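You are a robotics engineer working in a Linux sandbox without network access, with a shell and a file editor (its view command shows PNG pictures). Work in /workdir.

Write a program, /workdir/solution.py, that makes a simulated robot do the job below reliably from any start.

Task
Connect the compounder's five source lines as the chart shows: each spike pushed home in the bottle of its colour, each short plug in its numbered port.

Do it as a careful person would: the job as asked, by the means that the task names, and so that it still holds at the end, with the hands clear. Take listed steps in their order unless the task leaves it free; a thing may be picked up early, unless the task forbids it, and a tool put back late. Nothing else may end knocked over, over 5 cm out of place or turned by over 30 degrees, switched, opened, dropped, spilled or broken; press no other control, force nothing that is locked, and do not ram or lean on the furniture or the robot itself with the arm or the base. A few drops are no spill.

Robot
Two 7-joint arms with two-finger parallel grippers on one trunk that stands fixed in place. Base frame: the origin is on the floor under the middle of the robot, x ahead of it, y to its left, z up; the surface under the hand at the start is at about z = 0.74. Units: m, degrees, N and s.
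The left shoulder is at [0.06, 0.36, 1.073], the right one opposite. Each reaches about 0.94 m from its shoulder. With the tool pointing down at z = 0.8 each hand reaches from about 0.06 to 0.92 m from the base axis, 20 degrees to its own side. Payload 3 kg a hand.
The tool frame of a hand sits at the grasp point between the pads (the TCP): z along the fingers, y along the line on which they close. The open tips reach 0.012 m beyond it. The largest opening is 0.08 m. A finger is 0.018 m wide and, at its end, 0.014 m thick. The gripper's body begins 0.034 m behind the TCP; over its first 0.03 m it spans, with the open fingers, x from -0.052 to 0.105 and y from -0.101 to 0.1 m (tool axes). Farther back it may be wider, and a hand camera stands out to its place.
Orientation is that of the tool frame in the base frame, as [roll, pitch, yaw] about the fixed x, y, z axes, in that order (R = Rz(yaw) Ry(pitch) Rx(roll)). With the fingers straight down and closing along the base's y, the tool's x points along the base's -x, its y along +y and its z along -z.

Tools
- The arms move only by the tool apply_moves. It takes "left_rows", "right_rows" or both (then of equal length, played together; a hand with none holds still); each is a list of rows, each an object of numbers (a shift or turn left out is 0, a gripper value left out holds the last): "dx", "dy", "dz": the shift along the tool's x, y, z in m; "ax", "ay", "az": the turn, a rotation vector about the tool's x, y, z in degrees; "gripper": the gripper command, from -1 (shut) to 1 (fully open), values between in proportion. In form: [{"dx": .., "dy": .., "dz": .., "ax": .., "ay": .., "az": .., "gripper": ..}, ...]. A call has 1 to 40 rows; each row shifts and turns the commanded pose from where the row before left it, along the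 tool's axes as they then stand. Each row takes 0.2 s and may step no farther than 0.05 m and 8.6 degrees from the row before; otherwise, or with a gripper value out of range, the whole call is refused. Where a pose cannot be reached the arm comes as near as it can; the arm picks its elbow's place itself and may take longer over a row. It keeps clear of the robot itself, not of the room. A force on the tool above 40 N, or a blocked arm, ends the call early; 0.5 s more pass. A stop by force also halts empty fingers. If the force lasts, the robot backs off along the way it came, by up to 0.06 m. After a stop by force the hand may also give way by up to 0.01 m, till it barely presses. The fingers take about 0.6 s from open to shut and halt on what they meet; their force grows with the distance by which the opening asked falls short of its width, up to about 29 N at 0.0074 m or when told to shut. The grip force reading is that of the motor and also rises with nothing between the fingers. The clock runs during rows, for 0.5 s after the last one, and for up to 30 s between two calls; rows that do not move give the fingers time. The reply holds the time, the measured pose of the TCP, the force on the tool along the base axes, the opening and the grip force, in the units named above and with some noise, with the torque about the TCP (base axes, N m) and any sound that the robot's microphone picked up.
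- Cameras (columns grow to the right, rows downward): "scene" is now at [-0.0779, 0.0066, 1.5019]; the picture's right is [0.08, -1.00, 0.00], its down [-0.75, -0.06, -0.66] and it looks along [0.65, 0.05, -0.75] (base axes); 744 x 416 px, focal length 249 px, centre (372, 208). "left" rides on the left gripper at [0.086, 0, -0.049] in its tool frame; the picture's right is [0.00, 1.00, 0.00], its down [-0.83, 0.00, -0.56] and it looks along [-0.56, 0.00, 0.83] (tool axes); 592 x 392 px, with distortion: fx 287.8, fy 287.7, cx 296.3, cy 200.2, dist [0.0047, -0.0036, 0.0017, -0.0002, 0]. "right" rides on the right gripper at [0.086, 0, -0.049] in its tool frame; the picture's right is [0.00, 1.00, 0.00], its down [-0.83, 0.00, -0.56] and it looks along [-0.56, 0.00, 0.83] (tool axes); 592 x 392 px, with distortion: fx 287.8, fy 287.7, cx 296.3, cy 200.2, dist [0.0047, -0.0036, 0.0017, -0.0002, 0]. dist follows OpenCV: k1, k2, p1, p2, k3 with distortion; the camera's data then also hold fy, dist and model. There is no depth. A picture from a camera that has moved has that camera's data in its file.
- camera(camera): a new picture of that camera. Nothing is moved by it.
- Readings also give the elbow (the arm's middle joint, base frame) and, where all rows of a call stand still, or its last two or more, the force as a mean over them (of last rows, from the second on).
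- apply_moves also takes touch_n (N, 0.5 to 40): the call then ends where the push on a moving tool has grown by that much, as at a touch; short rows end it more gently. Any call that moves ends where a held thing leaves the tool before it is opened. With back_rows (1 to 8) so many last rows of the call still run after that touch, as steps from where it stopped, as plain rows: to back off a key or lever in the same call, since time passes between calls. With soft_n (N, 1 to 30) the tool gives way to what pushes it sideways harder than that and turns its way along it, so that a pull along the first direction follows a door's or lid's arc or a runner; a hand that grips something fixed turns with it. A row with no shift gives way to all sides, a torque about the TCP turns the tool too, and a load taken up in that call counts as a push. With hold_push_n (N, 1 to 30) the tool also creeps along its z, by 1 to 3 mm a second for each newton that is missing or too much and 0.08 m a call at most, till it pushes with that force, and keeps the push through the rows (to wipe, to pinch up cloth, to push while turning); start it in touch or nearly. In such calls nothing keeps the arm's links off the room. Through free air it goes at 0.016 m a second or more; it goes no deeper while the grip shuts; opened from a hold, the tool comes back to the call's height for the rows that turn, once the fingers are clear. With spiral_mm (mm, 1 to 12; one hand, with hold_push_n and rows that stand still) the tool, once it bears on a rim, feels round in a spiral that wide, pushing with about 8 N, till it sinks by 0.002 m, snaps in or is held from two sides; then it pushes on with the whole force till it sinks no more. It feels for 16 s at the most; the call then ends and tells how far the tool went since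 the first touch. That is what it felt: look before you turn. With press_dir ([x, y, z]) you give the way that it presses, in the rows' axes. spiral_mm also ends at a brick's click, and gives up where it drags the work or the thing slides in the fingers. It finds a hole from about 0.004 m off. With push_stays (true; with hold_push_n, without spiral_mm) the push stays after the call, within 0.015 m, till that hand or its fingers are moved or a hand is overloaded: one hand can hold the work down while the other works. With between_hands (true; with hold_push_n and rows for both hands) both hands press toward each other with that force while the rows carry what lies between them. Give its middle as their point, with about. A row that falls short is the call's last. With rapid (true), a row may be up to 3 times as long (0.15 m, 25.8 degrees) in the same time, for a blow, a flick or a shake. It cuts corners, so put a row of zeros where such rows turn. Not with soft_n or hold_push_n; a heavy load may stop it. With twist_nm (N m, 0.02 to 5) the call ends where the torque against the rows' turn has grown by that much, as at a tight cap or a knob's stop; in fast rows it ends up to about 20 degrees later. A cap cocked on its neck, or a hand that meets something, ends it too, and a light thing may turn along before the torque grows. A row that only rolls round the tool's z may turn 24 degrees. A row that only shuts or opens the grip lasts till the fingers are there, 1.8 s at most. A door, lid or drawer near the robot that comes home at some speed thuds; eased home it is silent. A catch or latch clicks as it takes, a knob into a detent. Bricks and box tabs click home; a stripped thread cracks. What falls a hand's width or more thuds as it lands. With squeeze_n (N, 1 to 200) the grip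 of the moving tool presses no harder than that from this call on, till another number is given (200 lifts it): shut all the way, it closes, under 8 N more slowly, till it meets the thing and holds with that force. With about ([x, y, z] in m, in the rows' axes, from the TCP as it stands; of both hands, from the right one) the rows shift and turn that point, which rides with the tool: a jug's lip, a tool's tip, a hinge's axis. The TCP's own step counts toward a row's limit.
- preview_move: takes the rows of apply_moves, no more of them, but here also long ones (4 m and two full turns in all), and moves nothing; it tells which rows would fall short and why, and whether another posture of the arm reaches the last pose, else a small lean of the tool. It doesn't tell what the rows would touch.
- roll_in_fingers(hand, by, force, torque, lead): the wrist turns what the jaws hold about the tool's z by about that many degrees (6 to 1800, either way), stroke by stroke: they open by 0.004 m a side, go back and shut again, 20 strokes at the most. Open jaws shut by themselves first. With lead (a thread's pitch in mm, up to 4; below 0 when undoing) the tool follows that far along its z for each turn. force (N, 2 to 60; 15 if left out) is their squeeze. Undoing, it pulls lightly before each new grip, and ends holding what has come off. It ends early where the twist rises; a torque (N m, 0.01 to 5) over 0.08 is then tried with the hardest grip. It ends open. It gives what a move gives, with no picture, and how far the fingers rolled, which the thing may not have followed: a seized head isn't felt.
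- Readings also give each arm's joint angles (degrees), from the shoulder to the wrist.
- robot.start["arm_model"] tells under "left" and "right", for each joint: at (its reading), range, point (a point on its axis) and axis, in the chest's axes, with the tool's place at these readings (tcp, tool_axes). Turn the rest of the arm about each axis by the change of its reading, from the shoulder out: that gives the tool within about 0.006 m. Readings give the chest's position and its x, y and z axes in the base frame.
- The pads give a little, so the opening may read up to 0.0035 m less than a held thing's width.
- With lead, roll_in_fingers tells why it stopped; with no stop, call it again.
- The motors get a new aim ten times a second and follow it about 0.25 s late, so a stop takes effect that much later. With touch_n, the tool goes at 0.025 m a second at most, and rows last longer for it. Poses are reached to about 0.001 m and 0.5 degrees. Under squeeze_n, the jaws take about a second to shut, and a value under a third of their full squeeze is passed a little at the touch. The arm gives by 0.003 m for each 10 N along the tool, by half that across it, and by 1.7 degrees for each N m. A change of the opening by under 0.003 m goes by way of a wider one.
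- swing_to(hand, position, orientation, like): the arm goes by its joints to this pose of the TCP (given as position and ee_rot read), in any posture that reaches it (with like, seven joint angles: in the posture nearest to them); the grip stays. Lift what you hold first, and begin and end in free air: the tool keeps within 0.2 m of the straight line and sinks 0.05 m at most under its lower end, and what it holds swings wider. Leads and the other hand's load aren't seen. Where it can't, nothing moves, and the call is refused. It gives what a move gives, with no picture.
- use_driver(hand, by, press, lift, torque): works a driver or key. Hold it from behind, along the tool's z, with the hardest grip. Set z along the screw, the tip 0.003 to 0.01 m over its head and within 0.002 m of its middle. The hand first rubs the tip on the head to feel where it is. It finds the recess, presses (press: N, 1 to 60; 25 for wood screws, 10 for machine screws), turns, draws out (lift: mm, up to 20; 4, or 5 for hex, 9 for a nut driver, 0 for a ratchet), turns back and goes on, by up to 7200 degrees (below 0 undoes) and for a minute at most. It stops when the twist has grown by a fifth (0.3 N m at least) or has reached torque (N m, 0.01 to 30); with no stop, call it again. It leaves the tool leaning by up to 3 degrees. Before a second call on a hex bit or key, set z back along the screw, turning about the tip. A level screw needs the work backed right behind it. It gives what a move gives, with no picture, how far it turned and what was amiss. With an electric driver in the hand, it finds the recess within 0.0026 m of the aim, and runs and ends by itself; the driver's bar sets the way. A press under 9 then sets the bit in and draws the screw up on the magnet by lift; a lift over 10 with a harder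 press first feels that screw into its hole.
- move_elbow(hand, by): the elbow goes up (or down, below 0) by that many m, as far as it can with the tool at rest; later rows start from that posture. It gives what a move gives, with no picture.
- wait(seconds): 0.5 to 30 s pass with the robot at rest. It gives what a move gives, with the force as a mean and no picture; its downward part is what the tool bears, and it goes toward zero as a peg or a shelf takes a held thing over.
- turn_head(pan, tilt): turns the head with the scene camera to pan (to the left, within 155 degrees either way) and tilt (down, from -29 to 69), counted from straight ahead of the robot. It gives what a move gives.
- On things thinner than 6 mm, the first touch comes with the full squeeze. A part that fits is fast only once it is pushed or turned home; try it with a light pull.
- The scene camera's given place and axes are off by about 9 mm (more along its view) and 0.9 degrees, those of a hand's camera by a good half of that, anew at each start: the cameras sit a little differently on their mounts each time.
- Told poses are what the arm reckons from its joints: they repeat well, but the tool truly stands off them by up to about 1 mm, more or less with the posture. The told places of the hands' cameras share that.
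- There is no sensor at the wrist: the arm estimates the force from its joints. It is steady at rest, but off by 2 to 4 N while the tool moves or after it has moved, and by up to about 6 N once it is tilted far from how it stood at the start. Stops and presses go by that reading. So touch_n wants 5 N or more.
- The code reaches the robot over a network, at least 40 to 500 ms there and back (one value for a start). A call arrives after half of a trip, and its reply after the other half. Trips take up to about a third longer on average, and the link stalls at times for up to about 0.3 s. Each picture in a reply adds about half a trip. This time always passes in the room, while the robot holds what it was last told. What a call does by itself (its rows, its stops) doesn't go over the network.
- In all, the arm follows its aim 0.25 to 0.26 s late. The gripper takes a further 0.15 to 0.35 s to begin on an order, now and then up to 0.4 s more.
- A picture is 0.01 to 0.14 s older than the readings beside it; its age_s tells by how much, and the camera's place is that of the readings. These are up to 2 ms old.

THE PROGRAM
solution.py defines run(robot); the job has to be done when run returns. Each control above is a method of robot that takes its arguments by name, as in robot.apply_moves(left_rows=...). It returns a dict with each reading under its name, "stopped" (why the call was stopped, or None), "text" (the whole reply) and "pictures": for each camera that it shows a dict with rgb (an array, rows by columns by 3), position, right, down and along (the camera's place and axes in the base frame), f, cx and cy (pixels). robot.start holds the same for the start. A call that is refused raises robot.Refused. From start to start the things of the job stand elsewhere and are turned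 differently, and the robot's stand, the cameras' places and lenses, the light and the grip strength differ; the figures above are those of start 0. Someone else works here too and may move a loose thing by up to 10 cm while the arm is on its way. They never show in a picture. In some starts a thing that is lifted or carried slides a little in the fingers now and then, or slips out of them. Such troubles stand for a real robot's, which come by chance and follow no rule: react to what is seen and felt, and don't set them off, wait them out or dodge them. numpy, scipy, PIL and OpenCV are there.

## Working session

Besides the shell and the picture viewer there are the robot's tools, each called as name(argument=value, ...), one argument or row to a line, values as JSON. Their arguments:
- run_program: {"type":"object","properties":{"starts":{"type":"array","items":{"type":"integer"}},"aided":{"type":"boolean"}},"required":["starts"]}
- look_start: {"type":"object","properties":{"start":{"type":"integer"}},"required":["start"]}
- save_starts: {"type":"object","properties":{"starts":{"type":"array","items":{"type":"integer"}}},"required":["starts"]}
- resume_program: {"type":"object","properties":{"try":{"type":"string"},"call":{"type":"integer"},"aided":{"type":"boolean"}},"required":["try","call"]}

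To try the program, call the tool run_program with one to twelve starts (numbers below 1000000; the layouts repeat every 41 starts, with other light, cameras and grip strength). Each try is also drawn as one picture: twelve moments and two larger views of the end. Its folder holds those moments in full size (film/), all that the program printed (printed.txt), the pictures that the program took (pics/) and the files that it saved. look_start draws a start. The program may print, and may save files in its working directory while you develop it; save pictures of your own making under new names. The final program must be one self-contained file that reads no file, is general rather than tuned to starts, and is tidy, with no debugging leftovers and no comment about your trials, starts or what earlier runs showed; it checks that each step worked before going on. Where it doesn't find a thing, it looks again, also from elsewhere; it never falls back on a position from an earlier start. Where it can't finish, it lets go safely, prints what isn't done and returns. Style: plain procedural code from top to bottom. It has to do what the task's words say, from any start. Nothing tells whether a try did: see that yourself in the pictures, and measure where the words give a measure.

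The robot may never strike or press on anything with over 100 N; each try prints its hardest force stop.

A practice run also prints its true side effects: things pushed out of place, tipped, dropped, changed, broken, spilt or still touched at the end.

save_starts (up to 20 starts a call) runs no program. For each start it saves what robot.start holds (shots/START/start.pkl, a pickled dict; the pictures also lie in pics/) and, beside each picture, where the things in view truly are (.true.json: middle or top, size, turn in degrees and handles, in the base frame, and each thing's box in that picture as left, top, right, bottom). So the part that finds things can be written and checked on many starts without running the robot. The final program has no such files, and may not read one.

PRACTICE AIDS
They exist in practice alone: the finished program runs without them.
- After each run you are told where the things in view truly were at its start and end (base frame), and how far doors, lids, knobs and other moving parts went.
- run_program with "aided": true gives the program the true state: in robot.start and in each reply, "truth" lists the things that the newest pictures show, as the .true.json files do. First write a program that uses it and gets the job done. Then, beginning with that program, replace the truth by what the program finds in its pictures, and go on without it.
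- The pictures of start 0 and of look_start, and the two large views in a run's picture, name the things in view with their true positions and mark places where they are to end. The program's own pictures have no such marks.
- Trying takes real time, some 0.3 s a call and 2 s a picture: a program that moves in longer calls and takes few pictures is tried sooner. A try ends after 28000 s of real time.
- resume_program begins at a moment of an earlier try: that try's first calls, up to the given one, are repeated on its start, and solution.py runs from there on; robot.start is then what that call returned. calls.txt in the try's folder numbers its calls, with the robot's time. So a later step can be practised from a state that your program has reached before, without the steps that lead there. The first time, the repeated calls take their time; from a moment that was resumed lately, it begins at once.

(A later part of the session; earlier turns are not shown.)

```bash
cd /workdir; cat src/e_plan.py
```

```text
# ---------------------------------------------------------------- planning

def anchor_of(colour):
    """Where a line's cable leaves its seated end, or None if it is loose."""
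    if (colour, "plug") in state["seated"]:
        return port_of(colour, 0.04)
    if (colour, "spike") in state["seated"]:
        return cap_of(colour) + 0.05 * UP
    return None


def turning_point(colour):
    """The place in front of the compounder where a hand turns level for this line's spike, and back."""
    return at_height((port_of(colour) + cap_of(colour)) / 2 - 0.18 * toward(state["unit"][2]), HOVER_Z)


def level_posture(hand, colour):
    """Best heading and joint angles for a level hand at a bottle, with their worth; None if there are none."""
    turns = np.repeat([-12.0, -6.0, 0.0, 6.0, 12.0], 24)
    yaws = state["unit"][2] + turns
    angles = LEVEL_POSTURE + np.random.default_rng(0).normal(0.0, 20.0, (len(turns), 7))
    margins = []
    for place in (cap_of(colour) + 0.06 * UP, cap_of(colour) + 0.02 * UP, turning_point(colour)):
        angles, margin = inverse(hand, place, level_tool(yaws), angles)
        margins.append(margin)
    margin = np.min(margins[1:], 0)
    worth = np.minimum(margin, 30.0) - 0.05 * np.abs(angles - LEVEL_POSTURE).max(1) - 0.5 * np.abs(turns)
    best = np.where(margin > 8.0, worth, -np.inf).argmax()
    return (yaws[best], angles[best], worth[best]) if margin[best] > 8.0 else None


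def plan_seating():
    """Note for each connector which hands can seat it, the better one first."""
    state["level"] = {(hand, colour): level_posture(hand, colour) for hand in HANDS for colour in HUES}
    state["able"] = {}
    for colour in HUES:
        state["able"][colour, "plug"] = [hand for hand in HANDS
                                         if within_reach(hand, port_of(colour, 0.01), state["unit"][2])]
        state["able"][colour, "spike"] = sorted((hand for hand in HANDS if state["level"][hand, colour]),
                                                key=lambda hand: -state["level"][hand, colour][2])


def seating_risk(hand, colour, kind, places, yaws):
    """From 0 to 3, how much a line's cable will be in the way if a hand seats a connector that lies so.

    The cable of a seated spike arches to the side of the hand that seated it, which should not be over an open cap.
    If the hand has twisted it on the way, the arch is so wide that it catches on the hand.
    """
    if kind == "plug":
        return np.zeros(np.shape(yaws))
    bottle, side = state["bottles"].index(colour), SIDE[hand]
    over_cap = side * SLOTS[bottle] < 0.0 and (state["bottles"][bottle - side], kind) not in state["seated"]
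    way = bearing(places - port_of(colour))
    as_laid = side * way % 360.0 - 360.0 + side * ((yaws - way + 180.0) % 360.0 - 180.0)
    as_taken = wrist_turn(hand, places, yaws) + side * shoulder_bearing(hand, places)
    return over_cap + 2.0 * (np.abs(as_taken - as_laid) > 180.0)


def hand_room(points, yaws):
    """How far the body and camera of a hand that is down on the table stay from all obstacles."""
    body = np.meshgrid(np.linspace(-0.03, 0.03, 4), np.linspace(-0.101, 0.101, 11))
    camera = np.meshgrid(np.linspace(-0.105, 0.052, 9), np.linspace(-0.05, 0.05, 6))
    ahead, left = (np.r_[a.ravel(), b.ravel()] for a, b in zip(body, camera))
    return on_map(state["room"], in_base(frames(points, yaws), ahead, left, 0.0)).min(1)


def can_grasp(hand, points, yaws, *spare):
    return np.all([within_reach(hand, at_height(points, z), yaws, *spare) for z in (GRASP_Z, LOOK_Z, HOVER_Z)], 0)


def untried(points, yaws):
    """Whether grasps differ from all those that have failed; a cable that was missed may arch over a stretch."""
    fresh = np.ones(np.shape(yaws), bool)
    for part, point, yaw in state["failed"]:
        if part == "cable":
            fresh &= level_distance(points, point) > 0.04
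        else:
            fresh &= (level_distance(points, point) > 0.01) | (np.abs(angle_between(yaws, yaw) - 90.0) < 70.0)
    return fresh


def white_parts(line):
    """Points on the flange and pin of a line's spike."""
    if "spike" not in line["ends"]:
        return np.zeros((0, 3))
    place, yaw = line["ends"]["spike"]
    return in_base((*place[:2], yaw), np.array([0.022, 0.022, 0.022, 0.028, 0.034, 0.039]),
                   np.array([-0.008, 0.0, 0.008, 0.0, 0.0, 0.0]), TABLE)


def points_of(colours):
    """Points on these lines, and one far away so that there is always a nearest."""
    lines = [line for colour, line in state["lines"].items() if colour in colours]
    return np.vstack([[-1.0, 0.0, TABLE], *(line["points"] for line in lines), *map(white_parts, lines)])


def other_lines(colour):
    return points_of(set(HUES) - {colour})


def gap_to(points, places):
    return cKDTree(points[:, :2]).query(places[..., :2])[0]


def lies_under(colour, other):
    """Whether another line crosses over this one: it was laid later, or it makes a gap in this one."""
    line, later = state["lines"][colour], state["laid"][other] - state["laid"][colour]
    spots = line["points"] if later > 0 else line["gaps"] if later == 0 else []
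    return other != colour and len(spots) > 0 and cdist(spots, state["lines"][other]["points"]).min() < 0.004


def connector_grasp(colour, kind):
    """Hand, point, heading and opening for a connector that can be picked up and seated; else None."""
    line = state["lines"].get(colour)
    if not line or kind not in line["ends"]:
        return None
    place, yaw = line["ends"][kind]
    point, width = place - GRIP_BACK[kind] * toward(yaw), WIDTH[kind] + 0.008
    own = np.vstack([line["points"], white_parts(line)])
    for points, half_width in ((own, 0.014), (other_lines(colour), 0.0)):
        ahead, left = np.abs(in_frame((*point[:2], yaw), points))
        if np.any((ahead < 0.012) & (left >= half_width) & (left < width / 2 + 0.0155)):
            return None
    ahead, left = in_frame((*place[:2], yaw), other_lines(colour))
    if np.any((ahead > -0.025) & (ahead < TIP[kind] + 0.002) & (np.abs(left) < 0.008)):
        return None
    if hand_room(point[None], np.array([yaw]))[0] < 0.012 or not untried(point, yaw):
        return None
    risk = {hand: seating_risk(hand, colour, kind, point, yaw) for hand in HANDS}
    bearable = len(state["shifted"][colour, kind]) + state["setbacks"][colour]
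    hands = [hand for hand in state["able"][colour, kind] if can_grasp(hand, point, yaw) and risk[hand] <= bearable]
    if kind == "plug":
        hands.sort(key=lambda hand: -SIDE[hand] * point[1])
    hands.sort(key=lambda hand: (risk[hand], level_distance(pose(hand)[0], point) > 0.03))
    return (hands[0], point, yaw, width) if hands else None


def is_folded(colour):
    """Whether a loose line shows only about half of its length, with a connector in that."""
    line = state["lines"].get(colour)
    return bool(line and line["thick"]) and anchor_of(colour) is None and line["along"].max() < 0.65 * LINE


def free_lengths(colour):
    """For each point of a line, how far it is along the cable from the end that hangs lowest from a pinch there."""
    line, anchor = state["lines"][colour], anchor_of(colour)
    sides = np.array([line["along"], line["along"].max() - line["along"]])
    ends = line["points"][sides.argmin(1)]
    if is_folded(colour):
        return LINE - sides[level_distance(ends, line["thick"][0]).argmin()]
    if anchor is None:
        return LINE - sides.min(0)
    if "spike" in line["ends"]:
        return sides[level_distance(ends, line["ends"]["spike"][0]).argmin()] + 0.025
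    gaps = level_distance(ends, anchor)
    return np.maximum(LINE - 0.04 - gaps.min() - sides[gaps.argmin()], 0.05)


def cable_grasp(colour, anyhow=False):
    """Hand, point, heading and opening to pinch a line's cable, or anyhow any part of it; None if there is no room."""
    line = state["lines"].get(colour)
    if not line:
        return None
    own, foreign = line["points"], other_lines(colour)
    picks = np.argsort(line["along"])[::10]
    near = cdist(own[picks], own) < 0.007
    spots = near @ own / near.sum(1, keepdims=True)
    ends = np.array(line["thick"] + [own[line["along"].argmin()], own[line["along"].argmax()]])
    usable = (anyhow | (cdist(spots, ends).min(1) > 0.03)) & (gap_to(foreign, spots) > 0.012)
    if anchor_of(colour) is not None:
        usable &= level_distance(spots, anchor_of(colour)) > 0.06
    if not usable.any():
        return None
    widest, least_room, turn_step = (0.08, 0.003, 5.0) if anyhow else (0.056, 0.007, 15.0)
    turns = np.arange(0.0, 360.0, turn_step)
    spots, picks = np.repeat(spots[usable], len(turns), 0), np.repeat(picks[usable], len(turns))
    yaws = np.tile(turns, usable.sum())
    nearby = np.vstack([own, white_parts(line), foreign[gap_to(own, foreign) < 0.06]])
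    ahead, left = in_frame(frames(spots, yaws), nearby)
    left = np.where(np.abs(ahead) > 0.012, 1.0, np.abs(left))
    left, outside = np.hsplit(left, [len(own) + anyhow * len(white_parts(line))])
    widths = np.full(len(spots), 0.022)
    for _ in range(4):      # open wider till no finger comes down on the line itself
        beside = np.where(left < widths[:, None] / 2 + 0.016, left, 0.0).max(1)
        widths = np.maximum(widths, 2.0 * beside + 0.01)
    inside = left < widths[:, None] / 2
    remote = np.abs(line["along"] - line["along"][picks, None]) > 0.045
    doubled = np.any(inside[:, :len(own)] & remote, 1) | ((inside.sum(1) > 75) & (not anyhow))
    creases = (widths > 0.036) & (np.abs((ahead[:, :left.shape[1]] * inside).sum(1)) > 0.003 * inside.sum(1))
    spare = np.hstack([np.where(inside, 1.0, left), outside]).min(1) - widths / 2 - 0.014
    room = hand_room(spots, yaws)
    wanted, weight = (0.1, 1.0) if anchor_of(colour) is not None else (LINE if anyhow else LINE / 2, 0.5)
    worth = (6.0 * np.minimum(spare, 0.008) + 3.0 * np.minimum(room, 0.035) - 3.0 * widths - 0.15 * doubled
             - weight * np.abs(free_lengths(colour)[picks] - wanted))
    worth[(widths > widest) | (spare < 0.002) | (room < least_room) | ~untried(spots, yaws)] = -np.inf
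    worth[creases & (not anyhow)] = -np.inf         # a bend that is squeezed flat stays so
    worths = []
    for hand in HANDS:
        stays = (level_distance(spots, pose(hand)[0]) < 0.012) & (angle_between(yaws, heading(hand)) < 16.0)
        handy = 0.05 * (stays + SIDE[hand] * spots[:, 1])
        worths.append(np.where(can_grasp(hand, spots, yaws), worth + handy, -np.inf))
    which, i = np.unravel_index(np.argmax(worths), (2, len(spots)))
    return (HANDS[which], spots[i], yaws[i], widths[i]) if np.isfinite(worths[which][i]) else None


def pin_grasp(colour):
    """Hand, point, heading and opening for the pin that sticks out farthest at a folded line's ends; else None."""
    if not is_folded(colour):
        return None
    points = state["lines"][colour]["points"]
    distances = level_distance(points, state["lines"][colour]["thick"][0])
    outward = bearing(points[distances < 0.06].mean(0) - points[distances < 0.13].mean(0))
    reach = np.where(distances < 0.07, points @ toward(outward), -np.inf)
    point = points[reach > reach.max() - 0.004].mean(0) + 0.015 * toward(outward)
    grasps = [(hand, point, yaw, 0.034) for hand in sorted(HANDS, key=lambda hand: -SIDE[hand] * point[1])
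              for yaw in (outward, outward + 180.0)
              if can_grasp(hand, point, yaw) and hand_room(point[None], np.array([yaw]))[0] > 0.012]
    return grasps[0] if grasps and gap_to(other_lines(colour), point) > 0.03 and untried(point, outward) else None


def table_spots():
    """Spots on the free table that have room for a hand."""
    spots = state["cells"][::10, ::10].reshape(-1, 3)
    return spots[(on_map(state["room"], spots) > 0.08) & (on_map(state["edge_room"], spots) > 0.04)
                 & (spots[:, 0] < 0.72)]


def lane_worth(colour, kind, places, yaws, lanes, spread=0.0):
    """How good it is to lay a line along lanes, so that an end comes to lie at places with these headings.

    A doubled line lies by spread to either side of its lane.
    """
    others = other_lines(colour)
    loose = points_of([other for other in HUES if other != colour and anchor_of(other) is None])
    end = in_base(frames(places, yaws), np.array([-0.04, 0.0, 0.04]), 0.0, TABLE)
    edge_room = on_map(state["edge_room"], np.hstack([end, lanes])).min(1) - spread
    worth = (1.5 * np.minimum(gap_to(others, end).min(1) - spread, 0.07)
             + 0.5 * np.minimum(gap_to(others, lanes) - spread, 0.04).mean(1)
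             + 3.0 * np.minimum(gap_to(loose, lanes).min(1) - spread, 0.035)
             + 2.0 * np.minimum(hand_room(places, yaws) - spread, 0.05)
             + 3.0 * np.minimum(edge_room, 0.055) + 10.0 * np.minimum(edge_room, 0.02)
             + 3.0 * np.minimum(on_map(state["room"], lanes).min(1) - spread, 0.03))
    for gain, spare, spare_turn in ((0.1, 0.0, 0.0), (0.05, 0.015, 10.0), (0.03, 0.03, 20.0), (0.02, 0.03, 45.0)):
        worth += gain * np.max([can_grasp(hand, places, yaws, spare + spread / 2, spare_turn)
                                * 0.5 ** seating_risk(hand, colour, kind, places, yaws)
                                for hand in state["able"][colour, kind]], 0)
    return worth


def passable(hand, points, yaws):
    """Whether a hand reaches all of each row of poses without having to unwind its wrist."""
    return within_reach(hand, points, yaws).all(1) & (np.abs(np.diff(wrist_turn(hand, points, yaws))) < 120.0).all(1)


def plug_route(hand, colour):
    """Poses from overhead down to a port, along which a hand that holds the plug lays the line out.

    The route is as long as the line, so that no slack is left to go astray.
    """
    lead, first, pause, second = (grid.reshape(-1, 1) for grid in np.meshgrid(
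        np.arange(0.0, 0.21, 0.025), np.arange(-150.0, 151.0, 15.0), [0.0, 0.06], [-90.0, -45.0, 0.0, 45.0, 90.0]))
    stride, bend = 0.02, np.radians(0.06)       # bend: the cable that a degree of turn takes up
    along = np.arange(0.0, LINE - 0.08, stride)
    again = lead + bend * np.abs(first) + pause
    yaws = state["unit"][2] + 180.0 + sum(np.sign(turn) * np.clip((along - start) / bend, 0.0, np.abs(turn))
                                          for start, turn in ((lead, first), (again, second)))
    lanes = port_of(colour, 0.05) + stride * (np.cumsum(toward(yaws), 1) - toward(yaws))
    route = at_height(lanes, np.interp((along / along[-2]) ** 0.85, [0.0, 1.0], [PORT_Z + PORT_VIEW, CARRY_Z]))[:, :-1]
    turns = SIDE[hand] * (yaws[:, :-1] - 180.0 - shoulder_bearing(hand, route))
    lags = turns - np.clip(turns, -190.0, 100.0)        # the hand points along the lane as far as its wrist turns
    headings, lag = yaws[:, :-1] - 180.0 - SIDE[hand] * lags, np.abs(lags).max(1)
    depth, side = in_frame(state["unit"], lanes)
    open_slots = [slot for slot, other in zip(SLOTS, state["chart"]) if other != colour and anchor_of(other) is None]
    before_port = np.any([np.abs(side - slot) < 0.02 for slot in open_slots + [np.inf]], 0)
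    worth = (lane_worth(colour, "spike", lanes[:, -1], yaws[:, -1], lanes)
             - 0.4 * np.where(before_port, np.maximum(depth + 0.17, 0.0), 0.0).max(1)
             - 0.0002 * (np.abs(first) + 1.5 * np.abs(second))[:, 0] - 0.0004 * lag - 0.05 * lanes[:, -1, 0])
    usable = passable(hand, route, headings) & (lag < 75.0) & ((again + bend * np.abs(second))[:, 0] < along[-1] - 0.1)
    if not usable.any():
        raise Setback(f"there is no lane for the {colour} line")
    i = np.where(usable, worth, -np.inf).argmax()
    return route[i, ::-1], headings[i, ::-1]


def cable_route(hand, colour, kind, position):
    """Point overhead, last point and heading for a hand that has pinched a cable at a position, to lay an end well."""
    line, anchor = state["lines"][colour], anchor_of(colour)
    lengths, distances = free_lengths(colour), level_distance(line["points"], position)
    hang = min(lengths[distances.argmin()], LINE - 0.05)
    if anchor is None and hang < 0.35:
        spread, twists = 0.04, [90.0, -90.0]
    else:
        freer = line["points"][np.where(distances < distances.min() + 0.02, lengths, np.inf).argmin()] - position
        spread, twists = 0.0, [0.0 if freer @ toward(heading(hand)) > 0.0 else 180.0]
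    lifted = hang if anchor is None else min(hang, 0.13)        # a seated end leaves no cable for a higher lift
    spots, directions = table_spots(), np.arange(0.0, 360.0, 20.0)
    spot, outward, twist = (grid.ravel() for grid in np.meshgrid(range(len(spots)), directions, twists))
    places, yaws = spots[spot], outward + twist
    lanes = places[:, None] - np.linspace(0.0, lifted - 0.05, 8)[:, None] * toward(outward)[:, None]
    route = np.stack([at_height(places + 0.01 * toward(outward), TABLE + lifted + 0.06),
                      at_height(lanes[:, -1], GRASP_Z + 0.016)], 1)
    usable = (passable(hand, route, yaws[:, None]) & (hand_room(route[:, 1], yaws) > 0.025)
              & (on_map(state["edge_room"], route[:, 1]) > 0.04))
    if anchor is not None:
        bend = 0.0004 * angle_between(bearing(places - anchor), state["unit"][2] + 180.0)
        usable &= ((np.linalg.norm(route - anchor, axis=2).max(1) < LINE - 0.08 - hang - bend)
                   & (angle_between(outward, bearing(places - anchor)) < 80.0))
    for place, yaw in state["shifted"][colour, kind][-4:]:       # what has not helped is not done again
        usable &= (level_distance(places, place) > 0.06) | (angle_between(outward, yaw) > 30.0)
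    if not usable.any():
        raise Setback(f"there is no free place for the {colour} line")
    places, outward, lanes, route, yaws = (values[usable] for values in (places, outward, lanes, route, yaws))
    worth = (lane_worth(colour, kind, places, outward, lanes, spread) - 0.03 * level_distance(places, position)
             - 0.00004 * angle_between(yaws, heading(hand)))
    i = worth.argmax()
    state["shifted"][colour, kind].append((places[i], outward[i]))
    return *route[i], yaws[i]


def clearance(points):
    return np.minimum(on_map(state["room"], points), gap_to_unit(points))


def is_caught(colour):
    """Whether a loose line may run under the compounder or upset something, and drawing it away is still of use."""
    if colour not in state["lines"] or anchor_of(colour) is not None or state["freed"].count(colour) >= 4:
        return False
    points = state["lines"][colour]["points"]
    return gap_to_unit(points).min() < 0.008 or on_map(state["tall_room"], points).min() < 0.02


def freeing_goal(hand, colour):
    """Where a line touches what it is nearest to; the point and heading at which its hand has drawn it away."""
    line, position, anchor = state["lines"][colour], pose(hand)[0], anchor_of(colour)
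    gaps = clearance(line["points"])
    lengths = np.abs(line["along"] - line["along"][level_distance(line["points"], position).argmin()])
    touching = gaps < gaps.min() + 0.004
    i = np.where(touching, lengths, np.inf).argmin()
    outward, pull, turn = (grid.ravel() for grid in np.meshgrid(
        np.arange(0.0, 360.0, 5.0), np.arange(-0.13, 0.28, 0.04), [0.0, -25.0, 25.0, -50.0, 50.0]))
    goals = at_height(line["points"][i] + (lengths[i] + pull)[:, None] * toward(outward), GRASP_Z + 0.03)
    yaws = heading(hand) + turn
    ways = np.linspace(position, goals, 17)[1:]
    room = np.min([hand_room(*poses) for poses in zip(ways, np.linspace(heading(hand), yaws, 17)[1:])], 0)
    gain = clearance(line["points"][i] + 0.05 * toward(outward)) - gaps[i]
    usable = (can_grasp(hand, goals, yaws) & (room > 0.004) & (gain > 0.008) & (lengths[i] + pull > 0.05)
              & (np.abs(wrist_turn(hand, goals, yaws) - wrist_turn(hand, position, heading(hand))) < 120.0)
              & (on_map(state["edge_room"], goals) > 0.05)
              & (gap_to(on_unit(-0.03, SLOTS, 0.0), ways[4:]).min(0) > 0.06))
    if anchor is not None:
        usable &= level_distance(goals, anchor) < 0.25
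    if not usable.any():
        raise Setback(f"there is no room to draw the {colour} line away")
    worth = (np.minimum(room, 0.02) + 0.3 * np.minimum(hand_room(goals, yaws), 0.05) + 0.5 * gain - 0.001 * np.abs(turn)
             - 0.3 * np.abs(pull - 0.07 - np.ptp(lengths[touching])) - 0.5 * np.maximum(goals[:, 0] - 0.7, 0.0))
    best = np.where(usable, worth, -np.inf).argmax()
    return line["points"][i], goals[best], yaws[best]


def resting_place(hand, colour):
    """A free spot near a hand where it can put down what it holds of a line."""
    position = pose(hand)[0]
    spots = table_spots()
    yaws = np.full(len(spots), heading(hand))
    usable = can_grasp(hand, spots, yaws) & (hand_room(spots, yaws) > 0.02)
    if anchor_of(colour) is not None:
        usable &= level_distance(spots, anchor_of(colour)) < 0.28
    worth = (np.minimum(gap_to(other_lines(colour), spots), 0.06) + np.minimum(on_map(state["edge_room"], spots), 0.12)
             - 0.2 * level_distance(spots, position))
    return spots[np.where(usable, worth, -np.inf).argmax()] if usable.any() else position
```

```bash
cd /workdir; python - <<'E'
import ast,builtins,sys
src=open('solution.py').read()
t=ast.parse(src)
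import symtable
top=symtable.symtable(src,'s','exec')
g={s.get_name() for s in top.get_symbols() if s.is_assigned() or s.is_imported() or s.is_namespace()}
used=set()
def walk(tb):
    for s in tb.get_symbols():
        if s.is_global() and s.is_referenced():
            used.add(s.get_name())
            if s.get_name() not in g and not hasattr(builtins,s.get_name()): print('undefined',tb.get_name(),s.get_name())
    for c in tb.get_children(): walk(c)
walk(top)
used|={s.get_name() for s in top.get_symbols() if s.is_referenced()}
print('unused',g-used)
E
grep -n "print(" solution.py; cat src/c_unit.py | head -340
```

```text
unused {'run'}
669:                state["print"][hand] = housing_print(sightings[0][0], state["unit"], 0.0)
674:def housing_print(shot, unit, margin, cell=PRINT_CELL):
691:        patch = housing_print(shot, turned, margin, cell)
1807:        print(f"Setback: {setback}.")
1838:        print(f"Not done: the {colour} {kind} is not seated.")

# ---------------------------------------------------------------- pictures

def take(camera):
    """A new picture, with its colours balanced on its greys."""
    reply = state["robot"].camera(camera=camera)
    listen(reply)
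    return balanced(dict(reply["pictures"][camera], camera=camera))


def balanced(shot):
    image = np.asarray(shot["rgb"], np.float32)
    pixels = image[::4, ::4].reshape(-1, 3)
    pixels = pixels[pixels.mean(1) > 40.0]
    grey = np.median(pixels, 0)
    for _ in range(2):
        scaled = pixels / grey
        tint = np.ptp(scaled, axis=1) / scaled.mean(1)
        grey = np.median(pixels[tint <= np.median(tint)], 0)
    return dict(shot, image=image / grey)


def camera_pose(shot, mount=None):
    """Place and axes (right, down, along as columns) of the camera, corrected for how it sits on its mount."""
    mount = state["mount"][shot["camera"]] if mount is None else mount
    axes = np.array([shot["right"], shot["down"], shot["along"]]).T
    return np.array(shot["position"]) + axes @ mount[:3], axes @ Rotation.from_rotvec(mount[3:]).as_matrix()


def project(shot, points, mount=None):
    """Pixels (column, row) of points in the base frame."""
    place, axes = camera_pose(shot, mount)
    local = (points - place) @ axes
    depth = np.maximum(local[..., 2], 1e-3)
    x, y = np.clip(local[..., 0] / depth, -3.0, 3.0), np.clip(local[..., 1] / depth, -3.0, 3.0)
    k1, k2, p1, p2, k3 = shot.get("dist", [0.0] * 5)
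    r2 = np.minimum(x * x + y * y, 2.0)
    gain = 1.0 + r2 * (k1 + r2 * (k2 + r2 * k3))
    return np.stack([shot["f"] * (x * gain + 2 * p1 * x * y + p2 * (r2 + 2 * x * x)) + shot["cx"],
                     shot.get("fy", shot["f"]) * (y * gain + p1 * (r2 + 2 * y * y) + 2 * p2 * x * y) + shot["cy"]], -1)


def sample(image, pixels, outside=0.0):
    """Values of an image at an array of pixels (rows by columns by 2)."""
    return cv2.remap(image, pixels.astype(np.float32), None, cv2.INTER_LINEAR,
                     borderMode=cv2.BORDER_CONSTANT, borderValue=(outside,) * 4)


def chroma(image):
    """Strength and hue (degrees) of the colour of each pixel."""
    red, green, blue = np.moveaxis(image, -1, 0)
    light = image.mean(-1) + 0.15
    a, b = (red - green) * 0.866 / light, ((red + green) / 2 - blue) / light
    return np.hypot(a, b), np.degrees(np.arctan2(b, a))


def colour_maps(image, narrower_than=None):
    """For each colour of the lines, how strongly each pixel has it; on request only in narrow things."""
    strength, hue = chroma(image)
    if narrower_than:
        strength = cv2.morphologyEx(strength, cv2.MORPH_TOPHAT, np.ones((narrower_than,) * 2, np.uint8))
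    nearest = np.argmin([angle_between(hue, own) for own in HUES.values()], 0)
    return {colour: np.where(nearest == i, strength, 0.0).astype(np.float32) for i, colour in enumerate(HUES)}


# ---------------------------------------------------------------- compounder and chart

def search_unit(shot, xs, ys, yaws):
    """The pose on this grid where a picture looks most like the compounder, and how much."""
    light = np.log(cv2.GaussianBlur(shot["image"].mean(2), (0, 0), 0.8) + 0.05)
    strength = cv2.GaussianBlur(chroma(shot["image"])[0], (0, 0), 1.5)
    gaps = np.array([-2.45, -1.5, -0.5, 0.5, 1.5, 2.45]) * PITCH
    x, y = (grid.reshape(-1, 1) for grid in np.meshgrid(xs, ys))
    best = (-np.inf, None)
    for yaw in yaws:
        def at(image, depth, side, z):
            return sample(image, project(shot, in_base((x, y, yaw), depth, side, z)), -1.0)
        face = np.maximum(at(light, 0.0, gaps, PORT_Z - 0.016), at(light, 0.0, gaps, PORT_Z + 0.016))
        dark = face.mean(1)
        top = at(light, 0.014, gaps, HOUSING_Z) - face
        table = at(light, -0.02, gaps, TABLE) - face
        ends = at(light, 0.0, np.array([-1.0, 1.0]) * (UNIT_HALF_WIDTH + 0.03), PORT_Z - 0.016).min(1) - dark
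        rings = (at(light, 0.0, SLOTS + 0.006, PORT_Z) + at(light, 0.0, SLOTS - 0.006, PORT_Z)).mean(1) / 2 - dark
        bottles = np.minimum(at(strength, BOTTLE_DEPTH - 0.014, SLOTS, CAP_Z - 0.006), 0.5).mean(1)
        score = (np.minimum(top, 1.5).mean(1) + np.minimum(top.min(1), 1.0) + np.minimum(table, 1.0).mean(1)
                 + np.minimum(ends, 0.7) + 2.0 * np.minimum(rings, 1.0) + 2.0 * bottles)
        i = score.argmax()
        if score[i] > best[0]:
            best = (score[i], np.array([x[i, 0], y[i, 0], yaw]))
    return best


def find_ports(shot, search):
    """Pixels of the ports whose bright rings show within search of their places, by their number in the row."""
    cell, rim = 0.00025, 0.0115

    def grid(half):
        steps = np.arange(-round(half / cell), round(half / cell) + 1) * cell
        return np.meshgrid(steps, steps)
    radius = np.hypot(*grid(rim))
    ring = cv2.GaussianBlur(((radius > 0.0027) & (radius < 0.01)).astype(np.float32), (0, 0), 2.5)
    across, up = grid(rim + search)
    found = {}
    for number, side in enumerate(SLOTS):
        patch = sample(shot["image"].mean(2), project(shot, on_unit(0.0, side + across, PORT_Z + up)))
        match = cv2.matchTemplate(patch, ring, cv2.TM_CCOEFF_NORMED)
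        _, score, _, (i, j) = cv2.minMaxLoc(match)
        if score > 0.75 and 0 < min(i, j) and max(i, j) < len(match) - 1:
            found[number] = project(shot, on_unit(0.0, side + i * cell - search, PORT_Z + j * cell - search))
    return found


def colour_at(shot, colour, points):
    """How strongly a picture shows a colour at an array of points (rows by columns by 3)."""
    return colour_maps(sample(shot["image"], project(shot, points)))[colour]


def shows_seated(shot, colour, kind):
    """Whether a picture from the front shows a connector's body where it is when home."""
    if kind == "plug":
        axis = port_of(colour, np.array([0.003, 0.005, 0.007]))
    else:
        axis = cap_of(colour) + np.array([[0.013], [0.017], [0.021]]) * UP
    across = np.array([[-0.005], [0.0], [0.005]]) * toward(state["unit"][2] + 90.0)
    return colour_at(shot, colour, axis[:, None] + across).mean() > 0.12


def shows_face(shot):
    """Whether a picture shows the compounder's face where it is thought to be, by a port or a seated plug."""
    plugs = [end for end in state["seated"] if end[1] == "plug"]
    return bool(find_ports(shot, 0.004)) or any(shows_seated(shot, *end) for end in plugs)


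def line_up(shot, kind):
    """Correct the compounder's place sideways, if a close picture shows the rims of the ports or caps clearly off."""
    left, offsets = toward(state["unit"][2] + 90.0), np.arange(-0.015, 0.0151, 0.0005)
    shifts, contrast = offsets[:, None, None] * left, 0.0
    for colour in HUES:
        if kind == "plug":
            rims = port_of(colour) + 0.003 * UP + np.outer([-0.0115, -0.0075, 0.0075, 0.0115], left)
            strength = sample(shot["image"].max(2), project(shot, rims + shifts))
        else:
            across = toward(bearing(cap_of(colour) - camera_pose(shot)[0]) + 90.0)
            rims = cap_of(colour) - 0.003 * UP + np.outer([-0.016, -0.012, 0.012, 0.016], across)
            strength = colour_at(shot, colour, rims + shifts)
        contrast = contrast + np.minimum(strength, 0.5) @ [-1.0, 1.0, 1.0, -1.0]
    offset = offsets[ndimage.gaussian_filter1d(contrast, 2.0).argmax()]
    if abs(offset) > AIM_SCATTER[kind]:
        state["unit"] = state["unit"] + offset * left


def depth_in_hand(shot, colour, kind):
    """How far beyond the TCP a held connector's axis lies, by the front edge of its body; it may have slid."""
    position, orientation = pose(shot["camera"])
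    depth, across = np.meshgrid(np.arange(0.0, 0.02, 0.00025), [-0.002, 0.0, 0.002])
    edge = np.broadcast_arrays(CHAMFER - GRIP_BACK[kind] - BODY / 2, across, depth - BROW[kind])
    strength = colour_at(shot, colour, position + np.stack(edge, -1) @ orientation.T).mean(0)
    if strength.max() < 0.06:
        raise Setback(f"the {colour} {kind} does not show in the fingers")
    stretches = ndimage.label(strength > 0.3 * strength.max())[0]
    return depth[0, (stretches == stretches[strength.argmax()]).argmax()]


def pivot_in_hand(shot, colour, depth):
    """By how many degrees a held spike's tip has swung toward the hand, by where its body's shaded side ends."""
    position, orientation = pose(shot["camera"])
    pivots, across = np.meshgrid(np.arange(-25.0, 45.0, 0.5), np.linspace(-0.002, 0.002, 5))
    along, deeper, _ = np.moveaxis(FLANK * toward(pivots), -1, 0)
    edge = np.stack([CHAMFER - BODY / 2 + along, across, depth - BROW["spike"] + deeper], -1)
    image = sample(shot["image"], project(shot, position + edge @ orientation.T))
    brightening = ndimage.gaussian_filter1d(np.log(image.max(2).mean(0) + 0.02), 3.0, order=1)
    strength = colour_maps(image)[colour].min(0)
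    on_body = ndimage.minimum_filter1d(strength, 9) > 0.5 * np.median(strength)
    return pivots[0, (brightening * on_body).argmax()]


def spike_tip_depth(shot, colour):
    """How far beyond the TCP the tip of a held spike lies, if that is still fit to be pushed in."""
    depth = depth_in_hand(shot, colour, "spike")
    pivot = pivot_in_hand(shot, colour, depth)
    if not -22.0 < pivot < 11.0:
        raise Setback(f"the {colour} spike has turned in the fingers")
    return depth - (TIP["spike"] - BODY / 2) * np.sin(np.radians(max(pivot, 0.0)))


def flange_gap(shot, colour):
    """How far a spike's flange is above its cap, by the lower rims of the spike's body and of the cap."""
    cap = cap_of(colour)
    front = toward(bearing(camera_pose(shot)[0] - cap) + np.linspace(-45.0, 45.0, 15))[:, None]
    rims = []
    for radius, lowest, highest in ((0.008, 0.004, 0.018), (0.014, -0.019, -0.009)):
        heights = np.arange(lowest, highest, 0.00025)
        strength = colour_at(shot, colour, cap + radius * front + heights[:, None] * UP)
        rims.append(heights[np.median(ndimage.gaussian_filter1d(strength, 3.0, order=1), 0).argmax()])
    return rims[0] - rims[1] - CAP_TO_BODY


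def look_at(hand, target, distance, yaw, tilt, width=None):
    """Point a hand's camera at a target from that distance and take a picture."""
    offset, along = state["lens"][hand]
    fly(hand, target - tool(yaw, tilt) @ (distance * along + offset), yaw, tilt=tilt, width=width)
    return take(hand)


def read_chart(shot):
    """Colours of the chart's rows from the top down, which is from port 1 on; None if they aren't clear."""
    cell = 0.002
    x, y, _ = on_unit(0.22, 0.0, 0.0)
    side, z = np.meshgrid(np.arange(0.3, -0.3, -cell), np.arange(TABLE + 0.4, TABLE + 0.04, -cell))
    maps = colour_maps(sample(shot["image"], project(shot, in_base((x, y, 0.0), 0.0, side, z))))
    labels = {}
    for colour, strength in maps.items():
        block = cv2.GaussianBlur(cv2.blur(np.clip(strength - 0.1, 0.0, 0.3), (55, 13)), (0, 0), 1.5)
        if block.max() < 0.07:
            return None
        labels[colour] = np.array(np.unravel_index(block.argmax(), block.shape)) * cell
    order = sorted(labels, key=lambda colour: labels[colour][0])
    down, across = np.diff([labels[colour] for colour in order], axis=0).T
    stacked = down.min() > 0.6 * down.max() > 0.008 and np.abs(across).max() < 0.03
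    return order if stacked else None


def find_unit_and_chart():
    """Roughly place the compounder and read the chart, with the head or else with a hand's camera."""
    def views():
        yield take("scene")
        for pan in (0.0, 12.0, -12.0):
            keep(state["robot"].turn_head(pan=pan, tilt=45.0))
            yield take("scene")
        for hand in HANDS:
            yield look_at(hand, np.array([0.75, 0.05 * SIDE[hand], CAP_Z]), 0.45, 0.0, 20.0)
            park(hand)
    for shot in views():
        score, state["unit"] = search_unit(shot, np.arange(0.4, 0.85, 0.006), np.arange(-0.35, 0.35, 0.006),
                                           np.arange(-32.0, 33.0, 4.0))
        chart = read_chart(shot) if score > 4.3 else None
        if chart:
            return chart
    raise Setback("the compounder and its chart were not found")


def place_unit(shot):
    """Update the compounder's rough pose from a hand's picture. False if it doesn't show there."""
    unit = state["unit"]
    for span, steps, angle in ((0.1, 67, 6.0), (0.004, 9, 1.5)):
        shifts = np.linspace(-span, span, steps)
        score, unit = search_unit(shot, unit[0] + shifts, unit[1] + shifts, unit[2] + np.linspace(-angle, angle, 7))
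    if score > 4.0:
        state["unit"] = unit
    return score > 4.0


def fit_mount(hand, sightings):
    """Fit a camera's mount and the compounder's pose to pictures of the ports; gives the misfit in pixels."""
    def misfit(values):
        errors = [project(shot, in_base(values[6:], 0.0, SLOTS[list(pixels)], PORT_Z), values[:6])
                  - list(pixels.values()) for shot, pixels in sightings if pixels]
        return np.concatenate([np.vstack(errors).ravel(), values[:3] / 0.015, values[3:6] / 0.025])
    fit = least_squares(misfit, np.r_[state["mount"][hand], state["unit"]], loss="soft_l1",
                        x_scale=[0.001] * 8 + [0.1])
    state["mount"][hand], state["unit"] = fit.x[:6], fit.x[6:]
    return np.sqrt(np.mean(fit.fun ** 2))


def calibrate(hand):
    """Find how a hand's camera sits, and exactly where the compounder is. Gives the pictures taken."""
    use(hand)
    sightings = []
    views = [(0.0, 5.0, 0.28, 0.0), (-40.0, 10.0, 0.21, 0.0), (0.0, 24.0, 0.18, 0.0), (40.0, 10.0, 0.21, 0.0),
             (0.0, 24.0, 0.2, 0.08), (-25.0, 10.0, 0.24, 0.0), (25.0, 10.0, 0.24, 0.0), (0.0, 15.0, 0.22, 0.0)]
    for turn, tilt, distance, aim_above in views:
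        shot = look_at(hand, on_unit(0.0, 0.0, PORT_Z + aim_above), distance, state["unit"][2] + turn, tilt)
        pixels = find_ports(shot, 0.018) if sightings or place_unit(shot) else {}
        if len(pixels) >= 3:
            sightings.append((shot, pixels))
            fit_mount(hand, sightings)
        if len(sightings) >= 5:
            sightings = [(shot, find_ports(shot, 0.004)) for shot, _ in sightings]
            if sum(len(pixels) for _, pixels in sightings) >= 15 and fit_mount(hand, sightings) < 1.0:
                state["units"][hand] = state["unit"]
                state["print"][hand] = housing_print(sightings[0][0], state["unit"], 0.0)
                return [shot for shot, _ in sightings]
    raise Setback(f"the {hand} camera could not be calibrated on the ports")


def housing_print(shot, unit, margin, cell=PRINT_CELL):
    """The dark print on the housing's top, and a margin round it, as seen from above if the compounder stands so."""
    depth, side = ((np.arange(round((span + 2 * margin) / cell)) + 0.5) * cell - margin for span in (0.075, 0.282))
    patch = sample(shot["image"], project(shot, in_base(unit, depth[:, None] + 0.0045, side - 0.141, HOUSING_Z)))
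    light = cv2.GaussianBlur(patch.max(2), (0, 0), 0.001 / cell)
    paper = cv2.morphologyEx(light, cv2.MORPH_CLOSE, np.ones((round(0.014 / cell) * 2 + 1,) * 2, np.uint8))
    ink = np.clip(1.0 - light / (paper + 0.01) - 0.1, 0.0, 0.5)
    return np.where((paper > 0.9) & (chroma(patch)[0] < 0.15), ink, 0.0).astype(np.float32)


def match_housing(shot, unit, margin, turns, cell):
    """How well the housing's print fits a picture at best, and the pose near unit at which it does."""
    scale = PRINT_CELL / cell
    known = cv2.resize(state["print"][shot["camera"]], None, fx=scale, fy=scale, interpolation=cv2.INTER_AREA)
    best = (0.0, unit)
    for turn in turns:
        turned = unit + [0.0, 0.0, turn]
        patch = housing_print(shot, turned, margin, cell)
        patch[::8, ::8] += 0.02         # keeps the score low where there is no print at all
        _, score, _, (i, j) = cv2.minMaxLoc(cv2.matchTemplate(patch, known, cv2.TM_CCOEFF_NORMED))
        if score > best[0]:
            best = (score, in_base(turned, j * cell - margin, i * cell - margin, turned[2]))
    return best


def find_housing(shot):
    """The compounder's pose by the print on its top; None if a picture doesn't show all of that."""
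    fine = (0.006, np.linspace(-2.0, 2.0, 9), PRINT_CELL)
    score, unit = match_housing(shot, state["unit"], *fine)
    if score < 0.75:
        rough = match_housing(shot, state["unit"], 0.12, np.arange(-30.0, 31.0, 2.5), 0.003)[1]
        score, unit = max((score, unit), match_housing(shot, rough, *fine), key=lambda match: match[0])
    corners = project(shot, in_base(unit, *np.meshgrid([0.01, 0.07], SLOTS[[0, -1]]), HOUSING_Z))
    return unit if score > 0.55 and np.all((corners > 0) & (corners < shot["image"].shape[1::-1])) else None


def front_view(hand, distance=0.3, turn=0.0):
    """A picture that shows the ports, the housing's top and the caps."""
    return look_at(hand, on_unit(0.07, 0.0, HOUSING_Z + 0.02), distance, state["unit"][2] + turn, 10.0)


def read_bottles(shots):
    """Colours of the bottles from left to right, by their caps and labels."""
    side = SLOTS[:, None] + np.tile([-0.006, 0.0, 0.006], 2)
    points = on_unit(BOTTLE_DEPTH - np.repeat([0.013, 0.021], 3), side, CAP_Z - np.repeat([0.005, 0.04], 3))
    votes = sum(np.array([strength.sum(1) for strength in colour_maps(sample(shot["image"], project(shot, points)))
                         .values()]) for shot in shots)
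    bottles = [list(HUES)[i] for i in votes.argmax(0)]
    if len(set(bottles)) < len(HUES):
        raise Setback("the bottles' colours could not be told apart")
    return bottles
```

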